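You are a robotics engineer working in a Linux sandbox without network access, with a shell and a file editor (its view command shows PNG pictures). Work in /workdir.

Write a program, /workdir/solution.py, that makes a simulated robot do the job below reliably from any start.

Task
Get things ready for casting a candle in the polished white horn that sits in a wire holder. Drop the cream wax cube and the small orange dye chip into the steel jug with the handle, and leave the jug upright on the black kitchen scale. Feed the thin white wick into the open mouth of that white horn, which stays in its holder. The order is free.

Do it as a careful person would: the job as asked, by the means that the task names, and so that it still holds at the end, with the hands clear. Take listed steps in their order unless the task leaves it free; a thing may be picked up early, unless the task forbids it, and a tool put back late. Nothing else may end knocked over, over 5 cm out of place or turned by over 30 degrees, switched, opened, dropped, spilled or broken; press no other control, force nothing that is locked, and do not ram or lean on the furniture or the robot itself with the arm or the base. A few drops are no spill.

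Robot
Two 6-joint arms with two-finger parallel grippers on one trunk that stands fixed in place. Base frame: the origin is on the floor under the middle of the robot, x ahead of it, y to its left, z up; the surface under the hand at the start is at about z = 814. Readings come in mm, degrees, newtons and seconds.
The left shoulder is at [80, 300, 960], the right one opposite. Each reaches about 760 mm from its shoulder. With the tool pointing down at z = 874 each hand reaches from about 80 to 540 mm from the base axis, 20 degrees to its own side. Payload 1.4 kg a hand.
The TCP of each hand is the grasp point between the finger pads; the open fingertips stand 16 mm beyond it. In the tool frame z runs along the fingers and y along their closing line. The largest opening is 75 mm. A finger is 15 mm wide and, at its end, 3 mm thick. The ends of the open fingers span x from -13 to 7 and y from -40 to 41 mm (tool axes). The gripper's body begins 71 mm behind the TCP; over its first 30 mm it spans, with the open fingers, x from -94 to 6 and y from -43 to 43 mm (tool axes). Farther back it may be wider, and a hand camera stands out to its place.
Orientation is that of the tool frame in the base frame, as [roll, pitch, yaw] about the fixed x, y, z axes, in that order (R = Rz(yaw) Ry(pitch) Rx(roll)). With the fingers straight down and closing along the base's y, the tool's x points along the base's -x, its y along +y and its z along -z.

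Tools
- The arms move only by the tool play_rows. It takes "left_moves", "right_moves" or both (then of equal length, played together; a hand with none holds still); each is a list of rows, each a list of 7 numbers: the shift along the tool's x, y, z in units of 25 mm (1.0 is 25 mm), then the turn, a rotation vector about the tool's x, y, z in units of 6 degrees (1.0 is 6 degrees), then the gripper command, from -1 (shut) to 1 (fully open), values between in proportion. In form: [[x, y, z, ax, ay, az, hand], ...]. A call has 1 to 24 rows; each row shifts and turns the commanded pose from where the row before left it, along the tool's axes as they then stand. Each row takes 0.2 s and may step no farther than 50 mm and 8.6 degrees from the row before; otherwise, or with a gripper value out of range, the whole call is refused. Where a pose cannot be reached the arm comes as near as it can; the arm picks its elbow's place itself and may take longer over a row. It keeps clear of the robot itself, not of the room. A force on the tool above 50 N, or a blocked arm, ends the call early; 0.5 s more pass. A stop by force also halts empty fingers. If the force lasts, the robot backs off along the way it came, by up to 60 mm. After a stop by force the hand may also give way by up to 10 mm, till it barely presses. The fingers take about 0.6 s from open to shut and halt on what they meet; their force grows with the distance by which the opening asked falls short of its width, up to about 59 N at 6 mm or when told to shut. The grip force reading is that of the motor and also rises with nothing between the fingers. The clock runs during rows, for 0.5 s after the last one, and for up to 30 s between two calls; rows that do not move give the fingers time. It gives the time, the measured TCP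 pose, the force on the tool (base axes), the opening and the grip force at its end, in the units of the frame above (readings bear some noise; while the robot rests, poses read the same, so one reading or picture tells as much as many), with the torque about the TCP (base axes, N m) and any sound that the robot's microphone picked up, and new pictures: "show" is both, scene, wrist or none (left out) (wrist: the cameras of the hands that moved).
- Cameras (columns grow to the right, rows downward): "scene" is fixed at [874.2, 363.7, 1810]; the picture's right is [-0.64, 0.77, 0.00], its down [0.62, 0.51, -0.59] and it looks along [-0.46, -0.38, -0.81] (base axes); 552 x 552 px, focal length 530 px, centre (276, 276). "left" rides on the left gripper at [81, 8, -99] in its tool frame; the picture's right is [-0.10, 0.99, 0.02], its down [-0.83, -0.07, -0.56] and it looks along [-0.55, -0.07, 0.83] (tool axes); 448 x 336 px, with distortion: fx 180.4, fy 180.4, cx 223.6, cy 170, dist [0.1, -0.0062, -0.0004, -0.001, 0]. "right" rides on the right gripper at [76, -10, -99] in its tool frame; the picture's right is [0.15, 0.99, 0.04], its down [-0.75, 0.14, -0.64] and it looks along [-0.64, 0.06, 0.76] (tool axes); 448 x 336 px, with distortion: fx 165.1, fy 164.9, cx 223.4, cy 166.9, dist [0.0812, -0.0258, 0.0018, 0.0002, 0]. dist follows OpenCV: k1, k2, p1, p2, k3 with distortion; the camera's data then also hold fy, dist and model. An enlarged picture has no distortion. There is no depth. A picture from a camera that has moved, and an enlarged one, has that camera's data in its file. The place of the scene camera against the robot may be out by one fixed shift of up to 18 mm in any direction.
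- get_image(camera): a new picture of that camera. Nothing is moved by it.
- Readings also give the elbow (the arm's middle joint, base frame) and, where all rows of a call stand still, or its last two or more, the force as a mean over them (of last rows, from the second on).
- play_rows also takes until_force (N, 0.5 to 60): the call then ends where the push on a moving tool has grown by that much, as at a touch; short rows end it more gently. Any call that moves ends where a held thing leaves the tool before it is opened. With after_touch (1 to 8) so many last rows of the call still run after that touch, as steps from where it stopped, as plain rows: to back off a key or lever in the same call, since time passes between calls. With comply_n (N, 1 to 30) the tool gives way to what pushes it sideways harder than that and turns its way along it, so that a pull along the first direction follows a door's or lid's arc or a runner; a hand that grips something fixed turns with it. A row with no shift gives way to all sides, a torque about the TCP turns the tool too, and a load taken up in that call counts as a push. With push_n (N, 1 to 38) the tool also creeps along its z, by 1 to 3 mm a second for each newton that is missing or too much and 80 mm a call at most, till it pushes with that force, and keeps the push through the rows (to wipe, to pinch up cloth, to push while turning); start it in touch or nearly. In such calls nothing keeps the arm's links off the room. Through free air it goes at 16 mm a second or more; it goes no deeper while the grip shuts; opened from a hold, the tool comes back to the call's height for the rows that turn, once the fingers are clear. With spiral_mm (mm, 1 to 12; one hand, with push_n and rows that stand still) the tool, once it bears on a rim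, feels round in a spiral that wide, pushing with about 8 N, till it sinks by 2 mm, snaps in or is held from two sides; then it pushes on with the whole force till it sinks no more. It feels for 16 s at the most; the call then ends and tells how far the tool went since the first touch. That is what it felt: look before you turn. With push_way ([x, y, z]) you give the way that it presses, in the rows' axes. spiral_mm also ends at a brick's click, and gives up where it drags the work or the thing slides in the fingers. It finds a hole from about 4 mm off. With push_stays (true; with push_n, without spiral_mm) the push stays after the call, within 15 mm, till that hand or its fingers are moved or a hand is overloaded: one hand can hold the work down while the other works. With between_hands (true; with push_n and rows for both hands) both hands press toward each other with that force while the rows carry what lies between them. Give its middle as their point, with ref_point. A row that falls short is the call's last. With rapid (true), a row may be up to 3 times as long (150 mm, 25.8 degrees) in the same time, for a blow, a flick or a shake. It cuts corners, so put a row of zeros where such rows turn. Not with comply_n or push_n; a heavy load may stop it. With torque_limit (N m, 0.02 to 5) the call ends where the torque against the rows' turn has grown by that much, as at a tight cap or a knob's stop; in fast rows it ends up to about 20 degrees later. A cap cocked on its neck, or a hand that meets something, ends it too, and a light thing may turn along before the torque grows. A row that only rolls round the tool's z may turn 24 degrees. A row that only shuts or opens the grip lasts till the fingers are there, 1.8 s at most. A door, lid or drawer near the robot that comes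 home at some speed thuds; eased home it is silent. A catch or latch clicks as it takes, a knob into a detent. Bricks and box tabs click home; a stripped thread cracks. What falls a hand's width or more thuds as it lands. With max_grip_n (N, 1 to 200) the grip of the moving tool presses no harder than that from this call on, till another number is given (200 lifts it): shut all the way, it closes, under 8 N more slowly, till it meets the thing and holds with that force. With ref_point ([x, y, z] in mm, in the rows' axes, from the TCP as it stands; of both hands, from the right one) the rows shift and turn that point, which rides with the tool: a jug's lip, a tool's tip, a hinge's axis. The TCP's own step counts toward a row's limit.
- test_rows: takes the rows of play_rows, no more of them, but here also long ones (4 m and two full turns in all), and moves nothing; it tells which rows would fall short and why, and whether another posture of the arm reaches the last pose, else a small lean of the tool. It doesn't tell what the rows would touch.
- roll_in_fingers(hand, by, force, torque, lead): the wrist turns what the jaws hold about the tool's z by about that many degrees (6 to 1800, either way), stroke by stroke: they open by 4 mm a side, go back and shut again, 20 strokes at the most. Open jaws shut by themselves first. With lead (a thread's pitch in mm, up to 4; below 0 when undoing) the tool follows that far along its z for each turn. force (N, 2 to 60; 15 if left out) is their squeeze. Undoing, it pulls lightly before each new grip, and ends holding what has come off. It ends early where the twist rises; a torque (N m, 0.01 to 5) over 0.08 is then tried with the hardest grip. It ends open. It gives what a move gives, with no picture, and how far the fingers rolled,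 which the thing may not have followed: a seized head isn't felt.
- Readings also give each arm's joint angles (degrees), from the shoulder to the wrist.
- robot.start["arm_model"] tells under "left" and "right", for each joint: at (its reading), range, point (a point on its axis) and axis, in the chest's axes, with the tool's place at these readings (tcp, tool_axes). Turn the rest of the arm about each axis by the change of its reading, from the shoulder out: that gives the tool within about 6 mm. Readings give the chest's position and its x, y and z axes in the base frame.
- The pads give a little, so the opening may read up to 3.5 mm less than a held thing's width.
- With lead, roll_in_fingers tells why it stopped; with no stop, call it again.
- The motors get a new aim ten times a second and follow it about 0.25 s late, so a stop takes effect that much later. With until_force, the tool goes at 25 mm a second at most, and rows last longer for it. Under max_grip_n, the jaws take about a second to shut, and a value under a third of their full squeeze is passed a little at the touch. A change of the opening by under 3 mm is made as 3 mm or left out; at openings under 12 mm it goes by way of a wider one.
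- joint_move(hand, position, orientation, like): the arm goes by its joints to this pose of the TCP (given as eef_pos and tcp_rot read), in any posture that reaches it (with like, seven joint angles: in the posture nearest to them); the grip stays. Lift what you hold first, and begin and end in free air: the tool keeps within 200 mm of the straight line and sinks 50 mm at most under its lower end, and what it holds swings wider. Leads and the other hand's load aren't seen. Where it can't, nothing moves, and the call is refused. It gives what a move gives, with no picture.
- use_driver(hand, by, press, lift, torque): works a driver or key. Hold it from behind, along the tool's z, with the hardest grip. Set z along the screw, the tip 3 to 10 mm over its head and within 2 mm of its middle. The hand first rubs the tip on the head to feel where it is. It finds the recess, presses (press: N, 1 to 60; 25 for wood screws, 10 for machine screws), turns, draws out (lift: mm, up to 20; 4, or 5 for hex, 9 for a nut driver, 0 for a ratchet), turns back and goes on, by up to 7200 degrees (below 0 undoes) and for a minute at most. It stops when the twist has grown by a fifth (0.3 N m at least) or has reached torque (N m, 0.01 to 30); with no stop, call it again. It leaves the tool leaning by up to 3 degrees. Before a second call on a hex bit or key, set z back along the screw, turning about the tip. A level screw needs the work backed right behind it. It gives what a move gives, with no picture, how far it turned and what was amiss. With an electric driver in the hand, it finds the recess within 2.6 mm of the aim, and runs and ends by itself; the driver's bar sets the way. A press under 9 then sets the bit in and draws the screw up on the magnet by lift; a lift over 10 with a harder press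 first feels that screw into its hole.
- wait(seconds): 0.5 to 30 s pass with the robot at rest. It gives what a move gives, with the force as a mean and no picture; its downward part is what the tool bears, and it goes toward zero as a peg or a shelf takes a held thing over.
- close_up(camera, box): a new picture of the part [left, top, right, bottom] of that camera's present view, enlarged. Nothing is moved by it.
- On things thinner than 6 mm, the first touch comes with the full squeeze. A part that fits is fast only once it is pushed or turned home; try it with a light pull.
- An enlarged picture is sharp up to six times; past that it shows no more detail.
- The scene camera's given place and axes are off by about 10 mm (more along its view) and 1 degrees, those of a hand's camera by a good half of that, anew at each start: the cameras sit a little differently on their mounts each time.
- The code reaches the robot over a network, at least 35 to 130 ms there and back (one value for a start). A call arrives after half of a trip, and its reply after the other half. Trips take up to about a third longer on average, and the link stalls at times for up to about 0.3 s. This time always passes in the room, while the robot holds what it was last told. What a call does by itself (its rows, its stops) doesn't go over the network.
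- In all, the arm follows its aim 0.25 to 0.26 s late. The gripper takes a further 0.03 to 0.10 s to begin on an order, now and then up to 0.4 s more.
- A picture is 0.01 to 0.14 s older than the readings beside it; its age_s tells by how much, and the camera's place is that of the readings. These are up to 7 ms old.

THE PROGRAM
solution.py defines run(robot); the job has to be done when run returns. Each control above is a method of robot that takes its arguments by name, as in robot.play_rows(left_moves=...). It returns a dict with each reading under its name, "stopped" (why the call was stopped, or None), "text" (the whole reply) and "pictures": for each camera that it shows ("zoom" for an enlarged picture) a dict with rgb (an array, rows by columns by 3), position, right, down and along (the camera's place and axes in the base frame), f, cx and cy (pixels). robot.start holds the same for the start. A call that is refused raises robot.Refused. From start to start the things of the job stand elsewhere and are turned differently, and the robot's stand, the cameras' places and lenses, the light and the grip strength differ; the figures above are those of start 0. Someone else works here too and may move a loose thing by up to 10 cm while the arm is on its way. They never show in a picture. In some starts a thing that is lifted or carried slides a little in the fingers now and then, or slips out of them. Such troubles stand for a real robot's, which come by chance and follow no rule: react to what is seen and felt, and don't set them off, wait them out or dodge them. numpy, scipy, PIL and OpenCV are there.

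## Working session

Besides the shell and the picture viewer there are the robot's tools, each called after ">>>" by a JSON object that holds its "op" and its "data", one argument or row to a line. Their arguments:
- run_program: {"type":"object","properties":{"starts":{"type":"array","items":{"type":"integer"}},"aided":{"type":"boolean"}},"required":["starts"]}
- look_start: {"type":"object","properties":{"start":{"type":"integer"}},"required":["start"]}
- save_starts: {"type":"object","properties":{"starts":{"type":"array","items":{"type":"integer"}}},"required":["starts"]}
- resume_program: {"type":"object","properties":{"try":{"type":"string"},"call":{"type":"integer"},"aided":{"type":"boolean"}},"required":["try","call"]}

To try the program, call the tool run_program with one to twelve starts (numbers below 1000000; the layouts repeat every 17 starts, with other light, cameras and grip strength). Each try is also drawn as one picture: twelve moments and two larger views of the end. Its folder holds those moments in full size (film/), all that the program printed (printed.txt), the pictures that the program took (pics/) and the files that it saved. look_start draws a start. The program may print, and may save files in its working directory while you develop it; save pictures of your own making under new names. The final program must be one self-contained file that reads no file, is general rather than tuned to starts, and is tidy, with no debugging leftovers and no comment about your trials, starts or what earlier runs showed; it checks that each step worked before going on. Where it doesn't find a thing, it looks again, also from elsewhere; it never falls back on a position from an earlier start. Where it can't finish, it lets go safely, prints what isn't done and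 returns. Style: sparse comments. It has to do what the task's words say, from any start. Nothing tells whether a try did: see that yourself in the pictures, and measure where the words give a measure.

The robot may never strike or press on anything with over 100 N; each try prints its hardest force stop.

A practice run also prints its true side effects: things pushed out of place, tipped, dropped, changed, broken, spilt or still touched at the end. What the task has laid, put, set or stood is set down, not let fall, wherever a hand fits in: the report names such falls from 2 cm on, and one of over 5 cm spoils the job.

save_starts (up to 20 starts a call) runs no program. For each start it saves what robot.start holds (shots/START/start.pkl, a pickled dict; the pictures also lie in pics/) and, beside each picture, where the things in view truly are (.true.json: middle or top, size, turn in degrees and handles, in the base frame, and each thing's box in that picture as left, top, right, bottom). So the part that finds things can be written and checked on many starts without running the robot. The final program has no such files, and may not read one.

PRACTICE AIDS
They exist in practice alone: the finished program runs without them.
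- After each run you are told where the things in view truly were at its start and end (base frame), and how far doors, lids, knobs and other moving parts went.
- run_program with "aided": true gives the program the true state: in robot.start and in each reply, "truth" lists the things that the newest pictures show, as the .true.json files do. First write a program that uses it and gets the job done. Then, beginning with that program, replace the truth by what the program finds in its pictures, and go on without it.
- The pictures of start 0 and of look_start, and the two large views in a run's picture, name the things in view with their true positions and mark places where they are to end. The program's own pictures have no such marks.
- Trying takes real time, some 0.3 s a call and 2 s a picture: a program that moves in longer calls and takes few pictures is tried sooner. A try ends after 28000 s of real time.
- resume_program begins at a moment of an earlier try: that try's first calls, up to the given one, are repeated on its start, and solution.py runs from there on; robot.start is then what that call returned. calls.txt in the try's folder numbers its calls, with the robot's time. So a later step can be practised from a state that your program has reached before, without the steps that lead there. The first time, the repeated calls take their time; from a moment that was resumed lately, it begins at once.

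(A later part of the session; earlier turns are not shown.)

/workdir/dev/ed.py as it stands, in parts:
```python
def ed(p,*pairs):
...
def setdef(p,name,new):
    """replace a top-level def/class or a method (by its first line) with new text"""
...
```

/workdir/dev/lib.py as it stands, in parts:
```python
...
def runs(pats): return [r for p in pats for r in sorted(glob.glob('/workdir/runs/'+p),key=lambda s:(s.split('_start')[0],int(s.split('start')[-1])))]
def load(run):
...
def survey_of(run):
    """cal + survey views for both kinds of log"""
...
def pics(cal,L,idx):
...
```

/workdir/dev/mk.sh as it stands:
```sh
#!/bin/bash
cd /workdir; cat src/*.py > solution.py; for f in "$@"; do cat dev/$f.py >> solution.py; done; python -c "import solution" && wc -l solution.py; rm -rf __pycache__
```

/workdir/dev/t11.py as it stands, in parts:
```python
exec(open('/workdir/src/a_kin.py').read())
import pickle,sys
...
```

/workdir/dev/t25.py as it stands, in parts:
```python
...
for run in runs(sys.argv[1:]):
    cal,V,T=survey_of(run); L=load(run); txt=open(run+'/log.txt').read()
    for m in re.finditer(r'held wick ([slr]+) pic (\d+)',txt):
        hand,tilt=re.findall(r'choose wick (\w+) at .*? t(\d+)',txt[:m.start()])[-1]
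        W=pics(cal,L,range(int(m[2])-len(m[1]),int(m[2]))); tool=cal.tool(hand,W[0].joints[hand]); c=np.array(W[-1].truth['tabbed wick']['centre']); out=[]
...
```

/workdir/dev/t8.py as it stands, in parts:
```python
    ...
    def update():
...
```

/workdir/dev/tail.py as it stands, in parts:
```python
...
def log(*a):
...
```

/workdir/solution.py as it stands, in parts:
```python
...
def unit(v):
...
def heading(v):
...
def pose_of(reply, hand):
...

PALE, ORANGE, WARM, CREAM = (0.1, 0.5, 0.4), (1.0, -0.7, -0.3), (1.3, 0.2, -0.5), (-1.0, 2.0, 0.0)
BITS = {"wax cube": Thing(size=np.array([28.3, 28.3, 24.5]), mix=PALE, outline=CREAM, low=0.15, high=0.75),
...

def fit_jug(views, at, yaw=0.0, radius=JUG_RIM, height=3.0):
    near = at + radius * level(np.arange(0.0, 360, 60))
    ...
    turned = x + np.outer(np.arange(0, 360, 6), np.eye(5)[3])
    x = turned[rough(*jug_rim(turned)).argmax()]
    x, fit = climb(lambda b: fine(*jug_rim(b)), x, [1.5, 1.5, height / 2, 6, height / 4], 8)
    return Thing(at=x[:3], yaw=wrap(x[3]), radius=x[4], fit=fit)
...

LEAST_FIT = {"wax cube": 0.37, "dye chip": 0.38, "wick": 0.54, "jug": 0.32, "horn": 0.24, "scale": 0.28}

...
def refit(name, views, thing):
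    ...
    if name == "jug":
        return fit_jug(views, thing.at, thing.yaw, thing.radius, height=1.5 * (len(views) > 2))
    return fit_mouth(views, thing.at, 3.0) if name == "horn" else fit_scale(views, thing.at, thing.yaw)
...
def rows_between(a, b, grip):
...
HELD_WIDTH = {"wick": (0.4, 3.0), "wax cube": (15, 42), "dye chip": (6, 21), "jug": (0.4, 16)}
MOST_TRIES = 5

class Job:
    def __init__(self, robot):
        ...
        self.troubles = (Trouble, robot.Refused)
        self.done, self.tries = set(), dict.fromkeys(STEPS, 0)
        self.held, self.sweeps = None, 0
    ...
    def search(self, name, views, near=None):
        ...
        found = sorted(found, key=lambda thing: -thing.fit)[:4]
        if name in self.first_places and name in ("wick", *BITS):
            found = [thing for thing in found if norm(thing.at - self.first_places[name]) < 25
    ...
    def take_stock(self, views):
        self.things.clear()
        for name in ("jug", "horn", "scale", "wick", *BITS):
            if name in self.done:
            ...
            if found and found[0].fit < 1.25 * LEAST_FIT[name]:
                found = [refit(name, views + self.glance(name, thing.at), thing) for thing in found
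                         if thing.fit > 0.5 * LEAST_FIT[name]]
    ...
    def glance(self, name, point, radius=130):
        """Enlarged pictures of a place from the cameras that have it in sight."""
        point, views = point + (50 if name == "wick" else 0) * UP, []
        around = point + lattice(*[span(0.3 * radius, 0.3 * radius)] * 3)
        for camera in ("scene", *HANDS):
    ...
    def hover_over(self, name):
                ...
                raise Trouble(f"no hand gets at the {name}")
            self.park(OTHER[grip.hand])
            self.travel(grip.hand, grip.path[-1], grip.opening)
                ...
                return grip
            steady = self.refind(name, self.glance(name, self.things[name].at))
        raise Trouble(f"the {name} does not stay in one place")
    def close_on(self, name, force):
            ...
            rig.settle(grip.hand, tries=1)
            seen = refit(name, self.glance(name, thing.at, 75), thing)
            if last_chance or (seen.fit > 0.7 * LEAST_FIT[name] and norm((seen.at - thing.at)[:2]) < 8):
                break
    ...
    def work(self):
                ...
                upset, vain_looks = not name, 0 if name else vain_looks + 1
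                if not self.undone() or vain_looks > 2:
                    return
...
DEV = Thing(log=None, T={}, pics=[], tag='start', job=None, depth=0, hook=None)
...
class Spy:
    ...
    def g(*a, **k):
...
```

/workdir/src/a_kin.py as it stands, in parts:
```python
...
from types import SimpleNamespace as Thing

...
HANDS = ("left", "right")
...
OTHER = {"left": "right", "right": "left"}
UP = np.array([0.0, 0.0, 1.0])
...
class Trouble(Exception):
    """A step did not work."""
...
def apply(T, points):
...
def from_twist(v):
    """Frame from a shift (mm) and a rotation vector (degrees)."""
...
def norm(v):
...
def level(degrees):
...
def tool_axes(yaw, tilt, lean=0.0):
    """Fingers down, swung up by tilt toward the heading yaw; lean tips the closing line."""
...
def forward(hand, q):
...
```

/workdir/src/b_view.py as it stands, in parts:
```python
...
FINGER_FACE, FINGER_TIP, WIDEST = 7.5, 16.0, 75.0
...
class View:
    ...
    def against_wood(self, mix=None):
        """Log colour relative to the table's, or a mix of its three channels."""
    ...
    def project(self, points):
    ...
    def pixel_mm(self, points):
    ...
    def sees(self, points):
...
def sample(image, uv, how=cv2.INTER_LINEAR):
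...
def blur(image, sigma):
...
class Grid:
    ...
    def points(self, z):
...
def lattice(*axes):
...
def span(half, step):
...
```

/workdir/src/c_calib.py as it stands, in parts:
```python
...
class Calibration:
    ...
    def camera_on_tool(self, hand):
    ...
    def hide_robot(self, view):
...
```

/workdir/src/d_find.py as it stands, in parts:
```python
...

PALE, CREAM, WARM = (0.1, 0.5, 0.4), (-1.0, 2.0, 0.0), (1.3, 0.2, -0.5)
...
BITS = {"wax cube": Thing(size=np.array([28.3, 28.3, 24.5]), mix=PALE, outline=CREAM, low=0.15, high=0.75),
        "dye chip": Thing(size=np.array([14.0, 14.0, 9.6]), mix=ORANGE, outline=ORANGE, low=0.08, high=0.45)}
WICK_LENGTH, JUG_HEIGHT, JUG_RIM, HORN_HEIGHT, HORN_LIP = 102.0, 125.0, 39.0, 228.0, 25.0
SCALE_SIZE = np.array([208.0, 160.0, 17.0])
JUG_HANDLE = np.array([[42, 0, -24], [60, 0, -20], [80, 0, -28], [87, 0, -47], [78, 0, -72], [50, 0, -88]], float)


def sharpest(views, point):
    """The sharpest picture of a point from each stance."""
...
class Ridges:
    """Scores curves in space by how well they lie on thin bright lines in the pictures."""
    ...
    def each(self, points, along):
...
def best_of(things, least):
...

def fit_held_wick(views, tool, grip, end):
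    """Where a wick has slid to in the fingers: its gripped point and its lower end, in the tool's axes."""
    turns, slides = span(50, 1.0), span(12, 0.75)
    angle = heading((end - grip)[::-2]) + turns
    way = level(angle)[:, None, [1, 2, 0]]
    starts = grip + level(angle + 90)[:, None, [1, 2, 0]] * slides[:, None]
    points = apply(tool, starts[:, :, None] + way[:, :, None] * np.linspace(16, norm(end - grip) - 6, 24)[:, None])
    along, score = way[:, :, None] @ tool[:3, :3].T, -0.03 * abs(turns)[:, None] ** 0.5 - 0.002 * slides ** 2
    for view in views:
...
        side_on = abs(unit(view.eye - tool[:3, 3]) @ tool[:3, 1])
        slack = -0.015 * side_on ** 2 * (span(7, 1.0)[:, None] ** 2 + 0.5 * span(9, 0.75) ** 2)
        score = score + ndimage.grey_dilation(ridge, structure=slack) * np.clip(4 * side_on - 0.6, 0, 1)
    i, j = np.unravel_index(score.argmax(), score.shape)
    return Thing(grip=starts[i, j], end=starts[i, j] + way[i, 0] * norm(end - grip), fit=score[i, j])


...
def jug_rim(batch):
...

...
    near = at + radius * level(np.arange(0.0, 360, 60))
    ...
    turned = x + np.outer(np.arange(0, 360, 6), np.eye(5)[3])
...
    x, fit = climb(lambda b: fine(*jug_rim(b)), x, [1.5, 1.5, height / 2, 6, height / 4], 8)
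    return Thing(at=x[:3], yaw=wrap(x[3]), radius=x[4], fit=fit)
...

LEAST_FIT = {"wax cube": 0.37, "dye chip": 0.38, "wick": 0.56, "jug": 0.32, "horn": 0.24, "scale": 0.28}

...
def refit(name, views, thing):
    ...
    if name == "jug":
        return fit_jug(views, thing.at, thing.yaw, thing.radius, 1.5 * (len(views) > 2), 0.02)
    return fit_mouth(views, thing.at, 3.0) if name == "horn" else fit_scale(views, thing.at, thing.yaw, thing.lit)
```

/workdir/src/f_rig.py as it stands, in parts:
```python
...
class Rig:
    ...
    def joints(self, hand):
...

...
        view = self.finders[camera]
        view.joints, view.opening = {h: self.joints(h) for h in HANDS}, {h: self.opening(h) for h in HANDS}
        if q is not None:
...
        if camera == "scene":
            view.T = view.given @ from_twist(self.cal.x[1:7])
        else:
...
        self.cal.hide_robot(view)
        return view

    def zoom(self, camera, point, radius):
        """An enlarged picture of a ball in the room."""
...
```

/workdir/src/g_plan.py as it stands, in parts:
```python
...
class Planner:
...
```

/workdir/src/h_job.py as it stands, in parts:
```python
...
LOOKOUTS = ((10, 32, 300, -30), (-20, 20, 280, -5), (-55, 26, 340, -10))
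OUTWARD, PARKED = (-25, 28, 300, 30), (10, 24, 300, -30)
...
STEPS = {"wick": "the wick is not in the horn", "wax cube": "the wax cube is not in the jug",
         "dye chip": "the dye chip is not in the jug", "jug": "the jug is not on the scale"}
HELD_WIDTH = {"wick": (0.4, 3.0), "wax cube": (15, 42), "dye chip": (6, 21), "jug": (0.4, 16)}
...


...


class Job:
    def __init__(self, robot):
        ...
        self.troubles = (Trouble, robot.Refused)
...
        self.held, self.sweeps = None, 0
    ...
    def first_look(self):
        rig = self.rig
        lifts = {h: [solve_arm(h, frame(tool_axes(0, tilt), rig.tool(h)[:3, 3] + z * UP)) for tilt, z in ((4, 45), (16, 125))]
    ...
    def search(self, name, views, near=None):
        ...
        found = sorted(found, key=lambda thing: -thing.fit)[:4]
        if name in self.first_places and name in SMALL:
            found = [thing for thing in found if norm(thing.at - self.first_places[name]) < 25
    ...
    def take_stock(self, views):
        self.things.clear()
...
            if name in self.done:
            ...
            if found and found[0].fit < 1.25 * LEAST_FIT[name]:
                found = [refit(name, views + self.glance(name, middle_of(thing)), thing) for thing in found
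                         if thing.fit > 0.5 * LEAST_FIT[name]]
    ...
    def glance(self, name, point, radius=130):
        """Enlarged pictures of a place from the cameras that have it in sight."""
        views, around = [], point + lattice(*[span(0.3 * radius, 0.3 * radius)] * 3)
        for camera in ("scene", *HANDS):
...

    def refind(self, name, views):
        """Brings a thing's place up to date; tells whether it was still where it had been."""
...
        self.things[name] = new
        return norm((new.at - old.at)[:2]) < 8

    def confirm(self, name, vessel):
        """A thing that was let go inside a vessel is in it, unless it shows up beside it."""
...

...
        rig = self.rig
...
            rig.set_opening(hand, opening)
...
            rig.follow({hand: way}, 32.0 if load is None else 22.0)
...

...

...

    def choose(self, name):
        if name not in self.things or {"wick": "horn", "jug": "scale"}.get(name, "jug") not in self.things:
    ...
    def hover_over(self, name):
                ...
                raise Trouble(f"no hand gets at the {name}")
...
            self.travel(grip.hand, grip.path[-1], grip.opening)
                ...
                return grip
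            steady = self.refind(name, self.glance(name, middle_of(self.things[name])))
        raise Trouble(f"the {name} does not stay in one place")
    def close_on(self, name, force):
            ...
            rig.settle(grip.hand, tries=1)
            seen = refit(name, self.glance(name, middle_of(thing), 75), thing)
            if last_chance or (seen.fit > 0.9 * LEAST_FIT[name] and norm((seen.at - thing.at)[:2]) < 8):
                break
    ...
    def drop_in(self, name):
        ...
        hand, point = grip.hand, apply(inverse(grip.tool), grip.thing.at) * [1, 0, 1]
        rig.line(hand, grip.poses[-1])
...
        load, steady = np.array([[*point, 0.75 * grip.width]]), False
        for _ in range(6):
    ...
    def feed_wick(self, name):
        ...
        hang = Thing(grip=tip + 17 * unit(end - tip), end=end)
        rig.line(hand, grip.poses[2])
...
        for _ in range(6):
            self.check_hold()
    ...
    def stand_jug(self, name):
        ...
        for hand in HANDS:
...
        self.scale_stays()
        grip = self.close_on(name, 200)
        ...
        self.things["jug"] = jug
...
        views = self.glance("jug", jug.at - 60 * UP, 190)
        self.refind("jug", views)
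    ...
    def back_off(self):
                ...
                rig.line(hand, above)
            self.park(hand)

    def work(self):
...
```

View /workdir/dev/v.png

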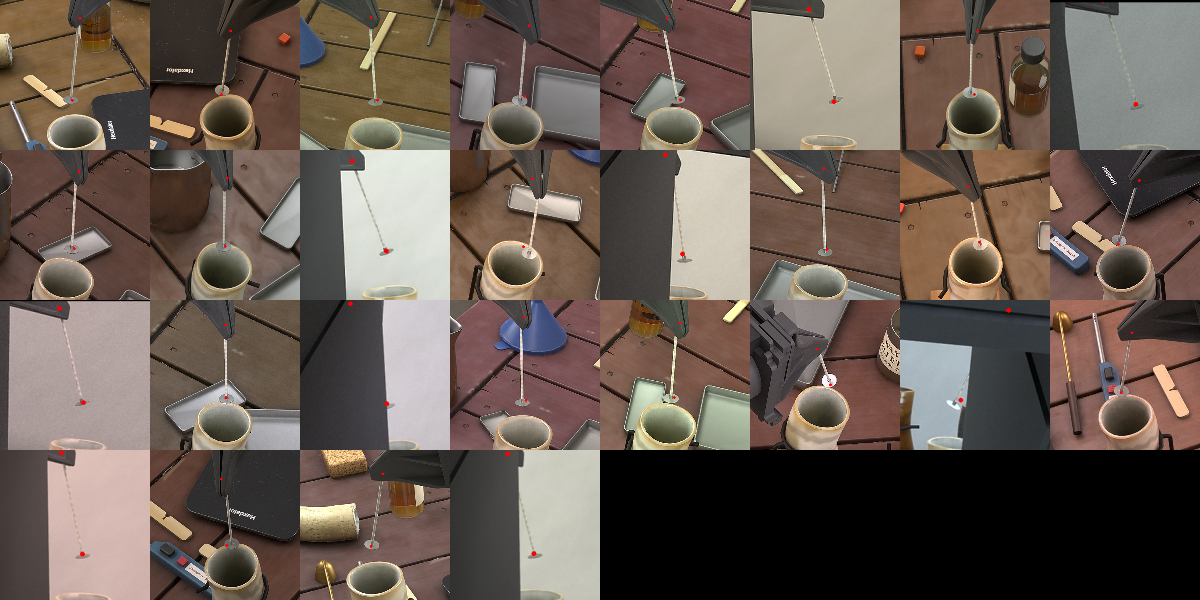

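```bash
cd /workdir && cat > /tmp/e.py <<'E'
import sys; sys.path.insert(0,'/workdir/dev')
from ed import *
D='src/d_find.py'; H='src/h_job.py'
ed(D,'''        ridge = np.maximum(*(Ridges([view], points[50, 16], mix, 3.5, 0.08, darkest).each(points, along)[0]
                             for mix, darkest in ((CREAM, -0.1), (YELLOWISH, -9.0)))).sum(0).mean(-1) ** 2
''','''        on_table = Ridges([view], points[50, 16], CREAM, 3.5, 0.08, -0.1)
        on_wall = Ridges([view], points[50, 16], DULL_YELLOW, 3.5, 0.03)
        ridge = np.maximum(on_table.each(points, along)[0], on_wall.each(points, along)[0]).sum(0).mean(-1) ** 2
''','ORANGE, YELLOWISH = (1.0, -0.7, -0.3), (1.0, 0.0, -1.3)','ORANGE, DULL_YELLOW = (1.0, -0.7, -0.3), (0.5, 0.0, -1.2)')
ed(D,'''def fit_jug(views, at, yaw=0.0, radius=JUG_RIM, height=3.0):''','''def fit_jug(views, at, yaw=0.0, radius=JUG_RIM, height=3.0, trust=0.0):''',
'''    x = turned[rough(*jug_rim(turned)).argmax()]
''','''    handles = x[:3] + level(turned[:, 3:4]) * JUG_HANDLE[1:5, :1] + JUG_HANDLE[1:5, 2:] * UP
    wood = [sample(np.float32(v.wood) * v.free, v.project(handles)).mean(1) for v in sharpest(views, near)]
    score = rough(*jug_rim(turned)) - 0.15 * sum(wood) / max(len(wood), 1) + trust * level(turned[:, 3]) @ level(yaw)
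    x = turned[score.argmax()]
''','height=1.5 * (len(views) > 2))','1.5 * (len(views) > 2), 0.02)',
'SCALE_SIZE = np.array([208.0, 160.0, 17.0])\n','''SCALE_SIZE = np.array([208.0, 160.0, 17.0])
JUG_HANDLE = np.array([[42, 0, -24], [60, 0, -20], [80, 0, -28], [87, 0, -47], [78, 0, -72], [50, 0, -88]], float)
''','"wick": 0.54','"wick": 0.56')
ed('src/e_room.py','''JUG_HANDLE = np.array([[42, 0, -24], [60, 0, -20], [80, 0, -28], [87, 0, -47], [78, 0, -72], [50, 0, -88]], float)


''','')
setdef('src/f_rig.py','viewfinder','''
    def viewfinder(self, camera, q=None):
        """What a camera would have in sight now, or with its arm at q."""
        view = self.finders[camera]
        view.joints, view.opening = {h: self.joints(h) for h in HANDS}, {h: self.opening(h) for h in HANDS}
        if q is not None:
            view.joints[camera], view.opening[camera] = q, WIDEST
        if camera == "scene":
            view.T = view.given @ from_twist(self.cal.x[1:7])
        else:
            view.T = self.cal.tool(camera, view.joints[camera]) @ self.cal.camera_on_tool(camera)
        self.cal.hide_robot(view)
        return view
''')
setdef(H,'park','''
    def park(self, hand, watch=None):
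        """Takes a hand out of the way, with its camera on the place to watch."""
        def sight(q):
            return self.rig.viewfinder(hand, q).sees(watch + lattice(*[span(50, 25)] * 3)).mean()

        stands = [perch(hand, *PARKED)]
        if watch is not None:
            stands += [perch(hand, PARKED[0], tilt, PARKED[2], yaw) for tilt, yaw in WATCHING]
            stands.sort(key=lambda q: 0.002 * abs(q - self.rig.arms[hand].goal).max() - sight(q))
        self.travel(hand, stands[0], WIDEST, late=True)
''')
setdef(H,'travel','''
    def travel(self, hand, q, opening=None, load=None, late=False):
        """Goes to q through free air; the fingers take their opening first or, if late, near the end."""
        rig, way = self.rig, [q]
        if opening is not None and not late:
            rig.set_opening(hand, opening)
        if abs(q - rig.arms[hand].goal).max() > 0.05:
            way = self.plan.route(hand, q, opening or rig.opening(hand), load)
            rig.follow({hand: way}, 32.0 if load is None else 22.0)
        if late and abs(rig.opening(hand) - opening) > 4:
            rig.jaws(hand, opening)
''')
ed(H,'rig, way = self.rig, [q]','rig = self.rig','OUTWARD, PARKED = (-25, 28, 300, 30), (10, 24, 300, -30)\n','''OUTWARD, PARKED = (-25, 28, 300, 30), (10, 24, 300, -30)
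WATCHING = ((42, -30), (24, -5), (42, -5), (24, -50), (42, -50), (24, 20))
''','MOST_TRIES = 5','MOST_TRIES = 8',
'self.done, self.tries = set(), dict.fromkeys(STEPS, 0)','self.done, self.tries, self.doubts = set(), Counter(), Counter()',
'self.park(OTHER[grip.hand])','self.park(OTHER[grip.hand], middle_of(self.things[name]))',
'''        point, views = point + (50 if name == "wick" else 0) * UP, []
        around =''','''        views, around = [],''',
'self.glance(name, thing.at), thing)','self.glance(name, middle_of(thing)), thing)',
'self.glance(name, self.things[name].at))','self.glance(name, middle_of(self.things[name])))',
'self.glance(name, thing.at, 75)','self.glance(name, middle_of(thing), 75)','seen.fit > 0.7 * LEAST_FIT[name]','seen.fit > 0.9 * LEAST_FIT[name]',
'''        rig.line(hand, grip.poses[-1])
        load, steady''','''        rig.line(hand, grip.poses[-1])
        self.park(OTHER[hand], self.things["jug"].at)
        load, steady''','''        rig.line(hand, grip.poses[2])
''','''        rig.line(hand, grip.poses[2])
        self.park(OTHER[hand], self.things["horn"].at + 40 * UP)
''','''            self.park(hand)
        self.scale_stays()''','''            self.park(hand, self.things["scale"].at)
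        self.scale_stays()''','''        self.park(hand)
        views = self.glance("jug"''','''        self.park(hand, jug.at)
        views = self.glance("jug"''')
setdef(H,'refind','''
    def refind(self, name, views):
        """Brings a thing's place up to date; tells whether it was still where it had been."""
        old, least = self.things[name], LEAST_FIT[name]
        here = refit(name, views, old)
        here.fit *= 1.3 ** self.doubts[name]
        new = here if here.fit > 1.25 * least else best_of([here, *self.search(name, views, old.at)], least)
        if not new or (name in SMALL and norm(new.at - old.at) > 15):
            self.doubts[name] += 1
            raise Trouble(f"the {name} is no longer where it was")
        self.things[name] = new
        return norm((new.at - old.at)[:2]) < 8
''')
ed(H,'name in ("wick", *BITS):','name in SMALL:','MOST_TRIES = 8','SMALL, MOST_TRIES = ("wick", *BITS), 8','for name in ("jug", "horn", "scale", "wick", *BITS):','for name in ("jug", "horn", "scale", *SMALL):',
'class Job:','''def middle_of(thing):
    return (thing.at + getattr(thing, "tip", thing.at)) / 2


class Job:''')
ed('src/a_kin.py','from types import','from collections import Counter\nfrom types import')
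E
python /tmp/e.py; python dev/t25.py '008_start8' '008_start1[23]' '011_start2[46]'; cat > /tmp/s.py <<'E'
exec(open('/workdir/dev/lib.py').read())
for t,y in [(24,-30),*WATCHING]:
    q=perch('left',10,t,300,y); T=forward('left',q); print(t,y,q,T[:3,3],apply(T,[81,0,-99]))
E
python /tmp/s.py; sed -i "s/y=f\" y{wrap(r.yaw-tt\[name\]\['yaw'\],90):.0f}\" if name in BITS else ''/y=f\" y{wrap(r.yaw-tt[TN[name]]['yaw'],90 if name in BITS else 360):.0f},{wrap(max(C,key=lambda t:t.fit).yaw-tt[TN[name]]['yaw'],90 if name in BITS else 360):.0f}\" if name in (*BITS,'jug') and C else ''/" dev/t23.py; R='011' dev/par.sh dev/t23.py jug | sed -E 's/ e[0-9.]+//g'
```

```text
/008_start8 l [0.08, 0.88] 0.00 a0 e0.7 y3.8 | 0.00 a-20 e11.9 | 0.00 a20 e-10.6 | 0.00 a40 e-20.6
008_start12 l [0.26, 0.94] 0.34 a0 e1.0 y1.5 | 0.22 a-8 e4.8 | 0.30 a20 e-9.6 | 0.17 a10 e-4.8
008_start13 l [0.28, 0.96] 0.10 a0 e-7.3 y-4.0 | 0.18 a-20 e4.9 | 0.01 a-14 e4.3 | 0.02 a40 e-32.9
011_start24 r [0.4, 0.93] 0.68 a0 e-1.4 y-5.1 | 0.60 a-29 e13.2 | 0.56 a2 e-2.8 | 0.00 a40 e-26.7
011_start26 r [0.24] 0.19 a0 e3.8 y-2.6 | 0.06 a-20 e13.8 | 0.23 a20 e-4.5 | 0.15 a34 e-11.7
24 -30 [13.6  2.8 73.4 85.9 16.3 41. ] [ 355.4  352.1 1100. ] [ 256.5  409.2 1157.5]
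42 -30 [21.9 -2.3 68.5 84.8 31.8 43.5] [ 355.4  352.1 1160. ] [ 245.9  415.3 1179.4]
24 -5 [11.5  2.3 69.3 85.2  6.6 15.1] [ 355.4  352.1 1120. ] [ 241.6  362.1 1177.5]
42 -5 [15.2 -1.7 56.4 85.1 13.3 15.3] [ 355.4  352.1 1205. ] [ 229.5  363.1 1224.4]
24 -50 [14.7  3.4 80.9 84.9 21.6 62.7] [ 355.4  352.1 1065. ] [ 282.   439.6 1122.5]
42 -50 [24.6 -0.2 81.6 85.2 40.2 69.7] [ 355.4  352.1 1095. ] [ 274.2  449.  1114.4]
24 20 [  9.    2.1  69.7  84.7  -4.5 -10.1] [ 355.4  352.1 1120. ] [ 248.1  313.  1177.5]
20 S .69/.00 | .50/.50 y2,2 c.50/.21 | .55/.34 y3,3 c.55/.17 | .62/.26 y-4,1 c.62/.18 | .55/.24 y-4,-10 c.55/.21
22 S .71/.19 | .67/.18 y3,3 c.67/.00 | .68/.18 y1,1 c.68/.25 | .67/.20 y-1,-1 c.67/.00 | .65/.16 y-3,-2 c.65/.00
24 S .72/.00 | .66/.17 y-5,-5 c.66/.23 | .60/.19 y-5,3 c.61/.24 | .55/.24 y-3,0 c.55/.23 | .58/.18 y-26,171 c.56/.23
26 S .71/.11 | .70/.38 y1,1 c.70/.14 | .69/.17 y1,2 c.69/.15 | .63/.13 y5,6 c.64/.16 | .55/.19 y-156,5 c.64/.30
21 S .77/.00 | .58/.09 y3,3 c.58/.00 | .50/.09 y2,2 c.50/.00 | .50/.28 y-5,0 c.50/.15 | .45/.08 y-4,-0 c.41/.16
23 S .69/.11 | .60/.59 y3,3 c.60/.16 | .64/.25 y4,4 c.64/.00 | .52/.09 y-1,-1 c.52/.12 | .42/.24 y-5,-5 c.42/.24
25 S .56/.00 | .53/.22 y5,5 c.53/.19 | .56/.21 y-6,-6 c.56/.00 | .55/.14 y1,1 c.55/.19 | .57/.24 y-5,-1 c.57/.27
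27 S .67/.00 | .59/.17 y-0,2 c.59/.00 | .63/.30 y3,3 c.63/.00 | .67/.22 y0,0 c.67/.00 | .48/.14 y1,-11 c.49/.51
```

```bash
cd /workdir && sed -i 's/1.5 \* (len(views) > 2), 0.02)/1.5 * (len(views) > 2), 0.04)/' src/d_find.py && cat > /tmp/s.py <<'E'
exec(open('/workdir/dev/lib.py').read())
np.set_printoptions(precision=2)
import re
for run in runs(['008_start[78]','008_start1[23]','011_start2[057]']):
    cal,V,T=survey_of(run); L=load(run); txt=open(run+'/log.txt').read()
    for m in re.finditer(r'held wick ([slr]+) pic (\d+)',txt):
        hand,tilt=re.findall(r'choose wick (\w+) at .*? t(\d+)',txt[:m.start()])[-1]
        W=pics(cal,L,range(int(m[2])-len(m[1]),int(m[2]))); tool=cal.tool(hand,W[0].joints[hand])
        way=tool_axes(0,float(tilt)).T@-UP; v=W[-1]
        P=apply(tool,WICK_GRIP+way*np.linspace(20,75,24)[:,None]+np.cross(way,[0,1,0])*span(7,.7)[:,None,None])
        c=sample(blur(v.against_wood(),.8),v.project(P)); c-=np.median(c,0); k=c[...,2].argmin(0)
        print(run[-11:],v.sees(P[10]).mean(),v.pixel_mm(P[10,10]).round(2),c[k,np.arange(24)].mean(0),c[:3].std((0,1)),k)
E
python /tmp/s.py
```

```text
/008_start7 1.0 0.59 [-0.01 -0.02 -0.03] [0. 0. 0.] [12 12 13 18 13 13 14 14 14 14 14 11 11 11 10  8 15 12 16 13 16  3 17  0]
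/008_start8 0.041666666666666664 0.59 [-0.01 -0.01 -0.03] [0.01 0.01 0.01] [11 12  7 11 20 12  8 18  0 11 16 12 16 11  0 11  0 11 16  4  6 11 16  0]
008_start12 0.3333333333333333 0.62 [-0.15 -0.16 -0.19] [0. 0. 0.] [9 9 9 9 9 9 9 9 9 9 9 9 9 9 9 9 9 9 9 9 9 9 9 9]
008_start13 0.0 0.6 [-0.32 -0.33 -0.32] [0.41 0.41 0.38] [20  0 19  6 17  3  5 15  8 13  6 12 11 10 10  4  8  7  6  5  2  4  3  2]
011_start20 1.0 0.58 [-0.01 -0.03 -0.03] [0.01 0.01 0.01] [ 8  8  8  8  8  6 20  0  7  5  8  5  8  7  3  2  3  5  2  7  7 14 13  1]
011_start25 0.7916666666666666 0.6 [-0.04 -0.05 -0.08] [0. 0. 0.] [ 9 10  9 10  9 10  9  9  8  9  9  9 10 10  9  9  8  9 10  9 10  9  7  9]
011_start27 0.4166666666666667 0.6 [-0.4  -0.41 -0.39] [0.36 0.36 0.34] [ 0  1  0  0  0  0  0  0  0  0  0  0  0  0  0  0  0  9  9 10  9  9  9  9]
```

```bash
cd /workdir && cat > /tmp/e.py <<'E'
import sys; sys.path.insert(0,'/workdir/dev')
from ed import *
setdef('src/d_find.py','fit_held_wick','''
def fit_held_wick(views, tool, grip, end):
    """Where a wick has slid to in the fingers: its gripped point and its lower end, in the tool's axes."""
    turns, slides, length = span(50, 1.0), span(12, 0.75), norm(end - grip)
    way, aside = (level(heading((end - grip)[::-2]) + turns + a)[:, None, None, [1, 2, 0]] for a in (0, 90))
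    starts = grip + aside * slides[:, None, None]
    cord, tab = (apply(tool, starts + way * at[:, None]) for at in (np.linspace(16, length - 6, 24), length + span(5, 1)))
    score = -0.03 * abs(turns)[:, None] ** 0.5 - 0.002 * slides ** 2
    for view in views:
        bright = Ridges([view], cord[50, 16], CREAM, 3.5, 0.08, -0.1).each(cord, way @ tool[:3, :3].T)[0]
        dark = Ridges([view], cord[50, 16], np.negative(PALE), 3.5).each(tab, aside @ tool[:3, :3].T)[0]
        side_on = abs(unit(view.eye - tool[:3, 3]) @ tool[:3, 1])
        match = bright.sum(0).mean(-1) ** 2 + 0.6 * (side_on > 0.75) * blur(dark.sum(0).max(-1), 1.5)
        slack = -0.015 * side_on ** 2 * (span(7, 1.0)[:, None] ** 2 + 0.5 * span(9, 0.75) ** 2)
        score = score + ndimage.grey_dilation(match, structure=slack) * np.clip(4 * side_on - 0.6, 0, 1)
    i, j = np.unravel_index(score.argmax(), score.shape)
    return Thing(grip=starts[i, j, 0], end=starts[i, j, 0] + way[i, 0, 0] * length, fit=score[i, j])
''')
ed('src/d_find.py','PALE, CREAM, WARM = (0.1, 0.5, 0.4), (-1.0, 2.0, 0.0), (1.3, 0.2, -0.5)\nORANGE, DULL_YELLOW = (1.0, -0.7, -0.3), (0.5, 0.0, -1.2)','PALE, ORANGE, WARM, CREAM = (0.1, 0.5, 0.4), (1.0, -0.7, -0.3), (1.3, 0.2, -0.5), (-1.0, 2.0, 0.0)')
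E
python /tmp/e.py; python dev/t25.py '008_start[78]' '008_start1[23]' '011_start2[04567]'
cat > dev/fault.py <<'E'


# ======== dev fault injection (practice only)
FAULT = dict(only=None, drop=('wick',), times=1)
#CONF
_play = Spy.play_rows
def _fplay(s, **k):
    job = DEV.job; g = job and job.held
    if not hasattr(s, 'cmd'):
        s.cmd = {h: pose_of(s.start, h) for h in HANDS}; s.dice = np.random.default_rng(int(abs(s.start['left_eef_pos'][0] * 977 + s.start['right_eef_pos'][1] * 131)) + FAULT.get('seed', 0))
        s.left = {n: FAULT['times'] for n in FAULT['drop']}; s.g = None
    def go(**k):
        r = _play(s, **k)
        for h in HANDS:
            for row in k.get(h + '_moves', []): s.cmd[h] = s.cmd[h] @ from_twist(np.multiply(row[:6], [25, 25, 25, 6, 6, 6]))
            if r['stopped'] and h + '_moves' in k: s.cmd[h] = pose_of(r, h)
        return r
    if g and s.left.get(g.name) and g.hand + '_moves' in k:
        h, key = g.hand, g.hand + '_moves'
        if s.g is not g:
            goal = job.things[{'wick': 'horn', 'jug': 'scale'}.get(g.name, 'jug')].at
            s.g, s.p0, s.at = g, s.cmd[h][:3, 3].copy(), 30 + s.dice.uniform(*FAULT.get('part', (0, 0.85))) ** FAULT.get('pow', 2) * norm(goal - s.cmd[h][:3, 3])
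        T = s.cmd[h]
        for i, row in enumerate(k[key]):
            T = T @ from_twist(np.multiply(row[:6], [25, 25, 25, 6, 6, 6]))
            if norm(T[:3, 3] - s.p0) > s.at:
                s.left[g.name] -= 1; go(**{key: k[key][:i + 1]})
                go(**{key: [[0] * 6 + [min(2 * (s.now[h + '_opening'] + 16) / 75 - 1, 1)]] * 3}); r = go(**{key: [[0] * 6 + [-1]] * 2})
                r = dict(go(**{key: rows_between(s.cmd[h], pose_of(r, h), -1.0)})); P = s.cmd[h]
                r[h + '_eef_pos'], r[h + '_tcp_rot'] = list(P[:3, 3]), list(Rotation.from_matrix(P[:3, :3]).as_euler('xyz', degrees=True))
                log('FAULT dropped', g.name, 'at', T[:3, 3]); r['stopped'] = 'TEST drop ' + g.name
                return r
    return go(**k)
Spy.play_rows = _fplay
if FAULT['only']:
    for _n in list(STEPS):
        if _n not in FAULT['only']: del STEPS[_n]
E
cat > dev/mkf.sh <<'E'
#!/bin/bash
# mkf.sh "only=('wick',), drop=('wick',)"
cd /workdir; dev/mk.sh tail fault; sed -i "s/^#CONF/FAULT.update($1)/" solution.py; grep -n '^FAULT' solution.py
E
chmod +x dev/mkf.sh; dev/mkf.sh "only=('wick',)"; sed -i 's/vain_looks > 2/vain_looks > 0/' solution.py
```

```text
/008_start7 l [0.63, 0.92] 1.53 a-2 e3.5 y4.0 | 1.45 a-3 e3.3 | 1.43 a-2 e3.5 | 1.38 a-2 e3.5
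/008_start8 l [0.08, 0.88] 0.00 a0 e0.7 y3.8 | 0.00 a-20 e11.9 | 0.00 a20 e-10.6 | 0.00 a40 e-20.6
008_start12 l [0.26, 0.94] 0.34 a0 e1.0 y1.5 | 0.22 a-8 e4.8 | 0.25 a13 e-6.5 | 0.17 a10 e-4.8
008_start13 l [0.28, 0.96] 0.02 a-11 e0.7 y-4.0 | 0.12 a-20 e6.4 | 0.00 a20 e-22.2 | 0.02 a40 e-32.9
011_start20 l [0.59, 0.95] 1.38 a0 e0.7 y2.4 | 1.25 a0 e0.7 | 1.23 a0 e0.7 | 1.17 a0 e0.7
011_start24 r [0.4, 0.93] 0.54 a0 e-2.2 y-5.1 | 0.43 a-3 e-0.1 | 0.46 a6 e-4.7 | 0.00 a40 e-26.7
011_start25 l [0.67, 0.87] 1.02 a0 e0.8 y2.1 | 0.89 a1 e0.9 | 0.41 a1 e1.7 | 0.35 a1 e1.7
011_start26 r [0.24] 0.19 a0 e3.8 y-2.6 | 0.06 a-4 e5.9 | 0.18 a20 e-5.3 | 0.05 a17 e-3.7
011_start27 l [0.81, 0.96] 1.10 a0 e0.1 y4.2 | 1.01 a-2 e1.3 | 1.00 a-2 e1.3 | 0.94 a-2 e1.3
2003 solution.py
1970:FAULT = dict(only=None, drop=('wick',), times=1)
1971:FAULT.update(only=('wick',))
```

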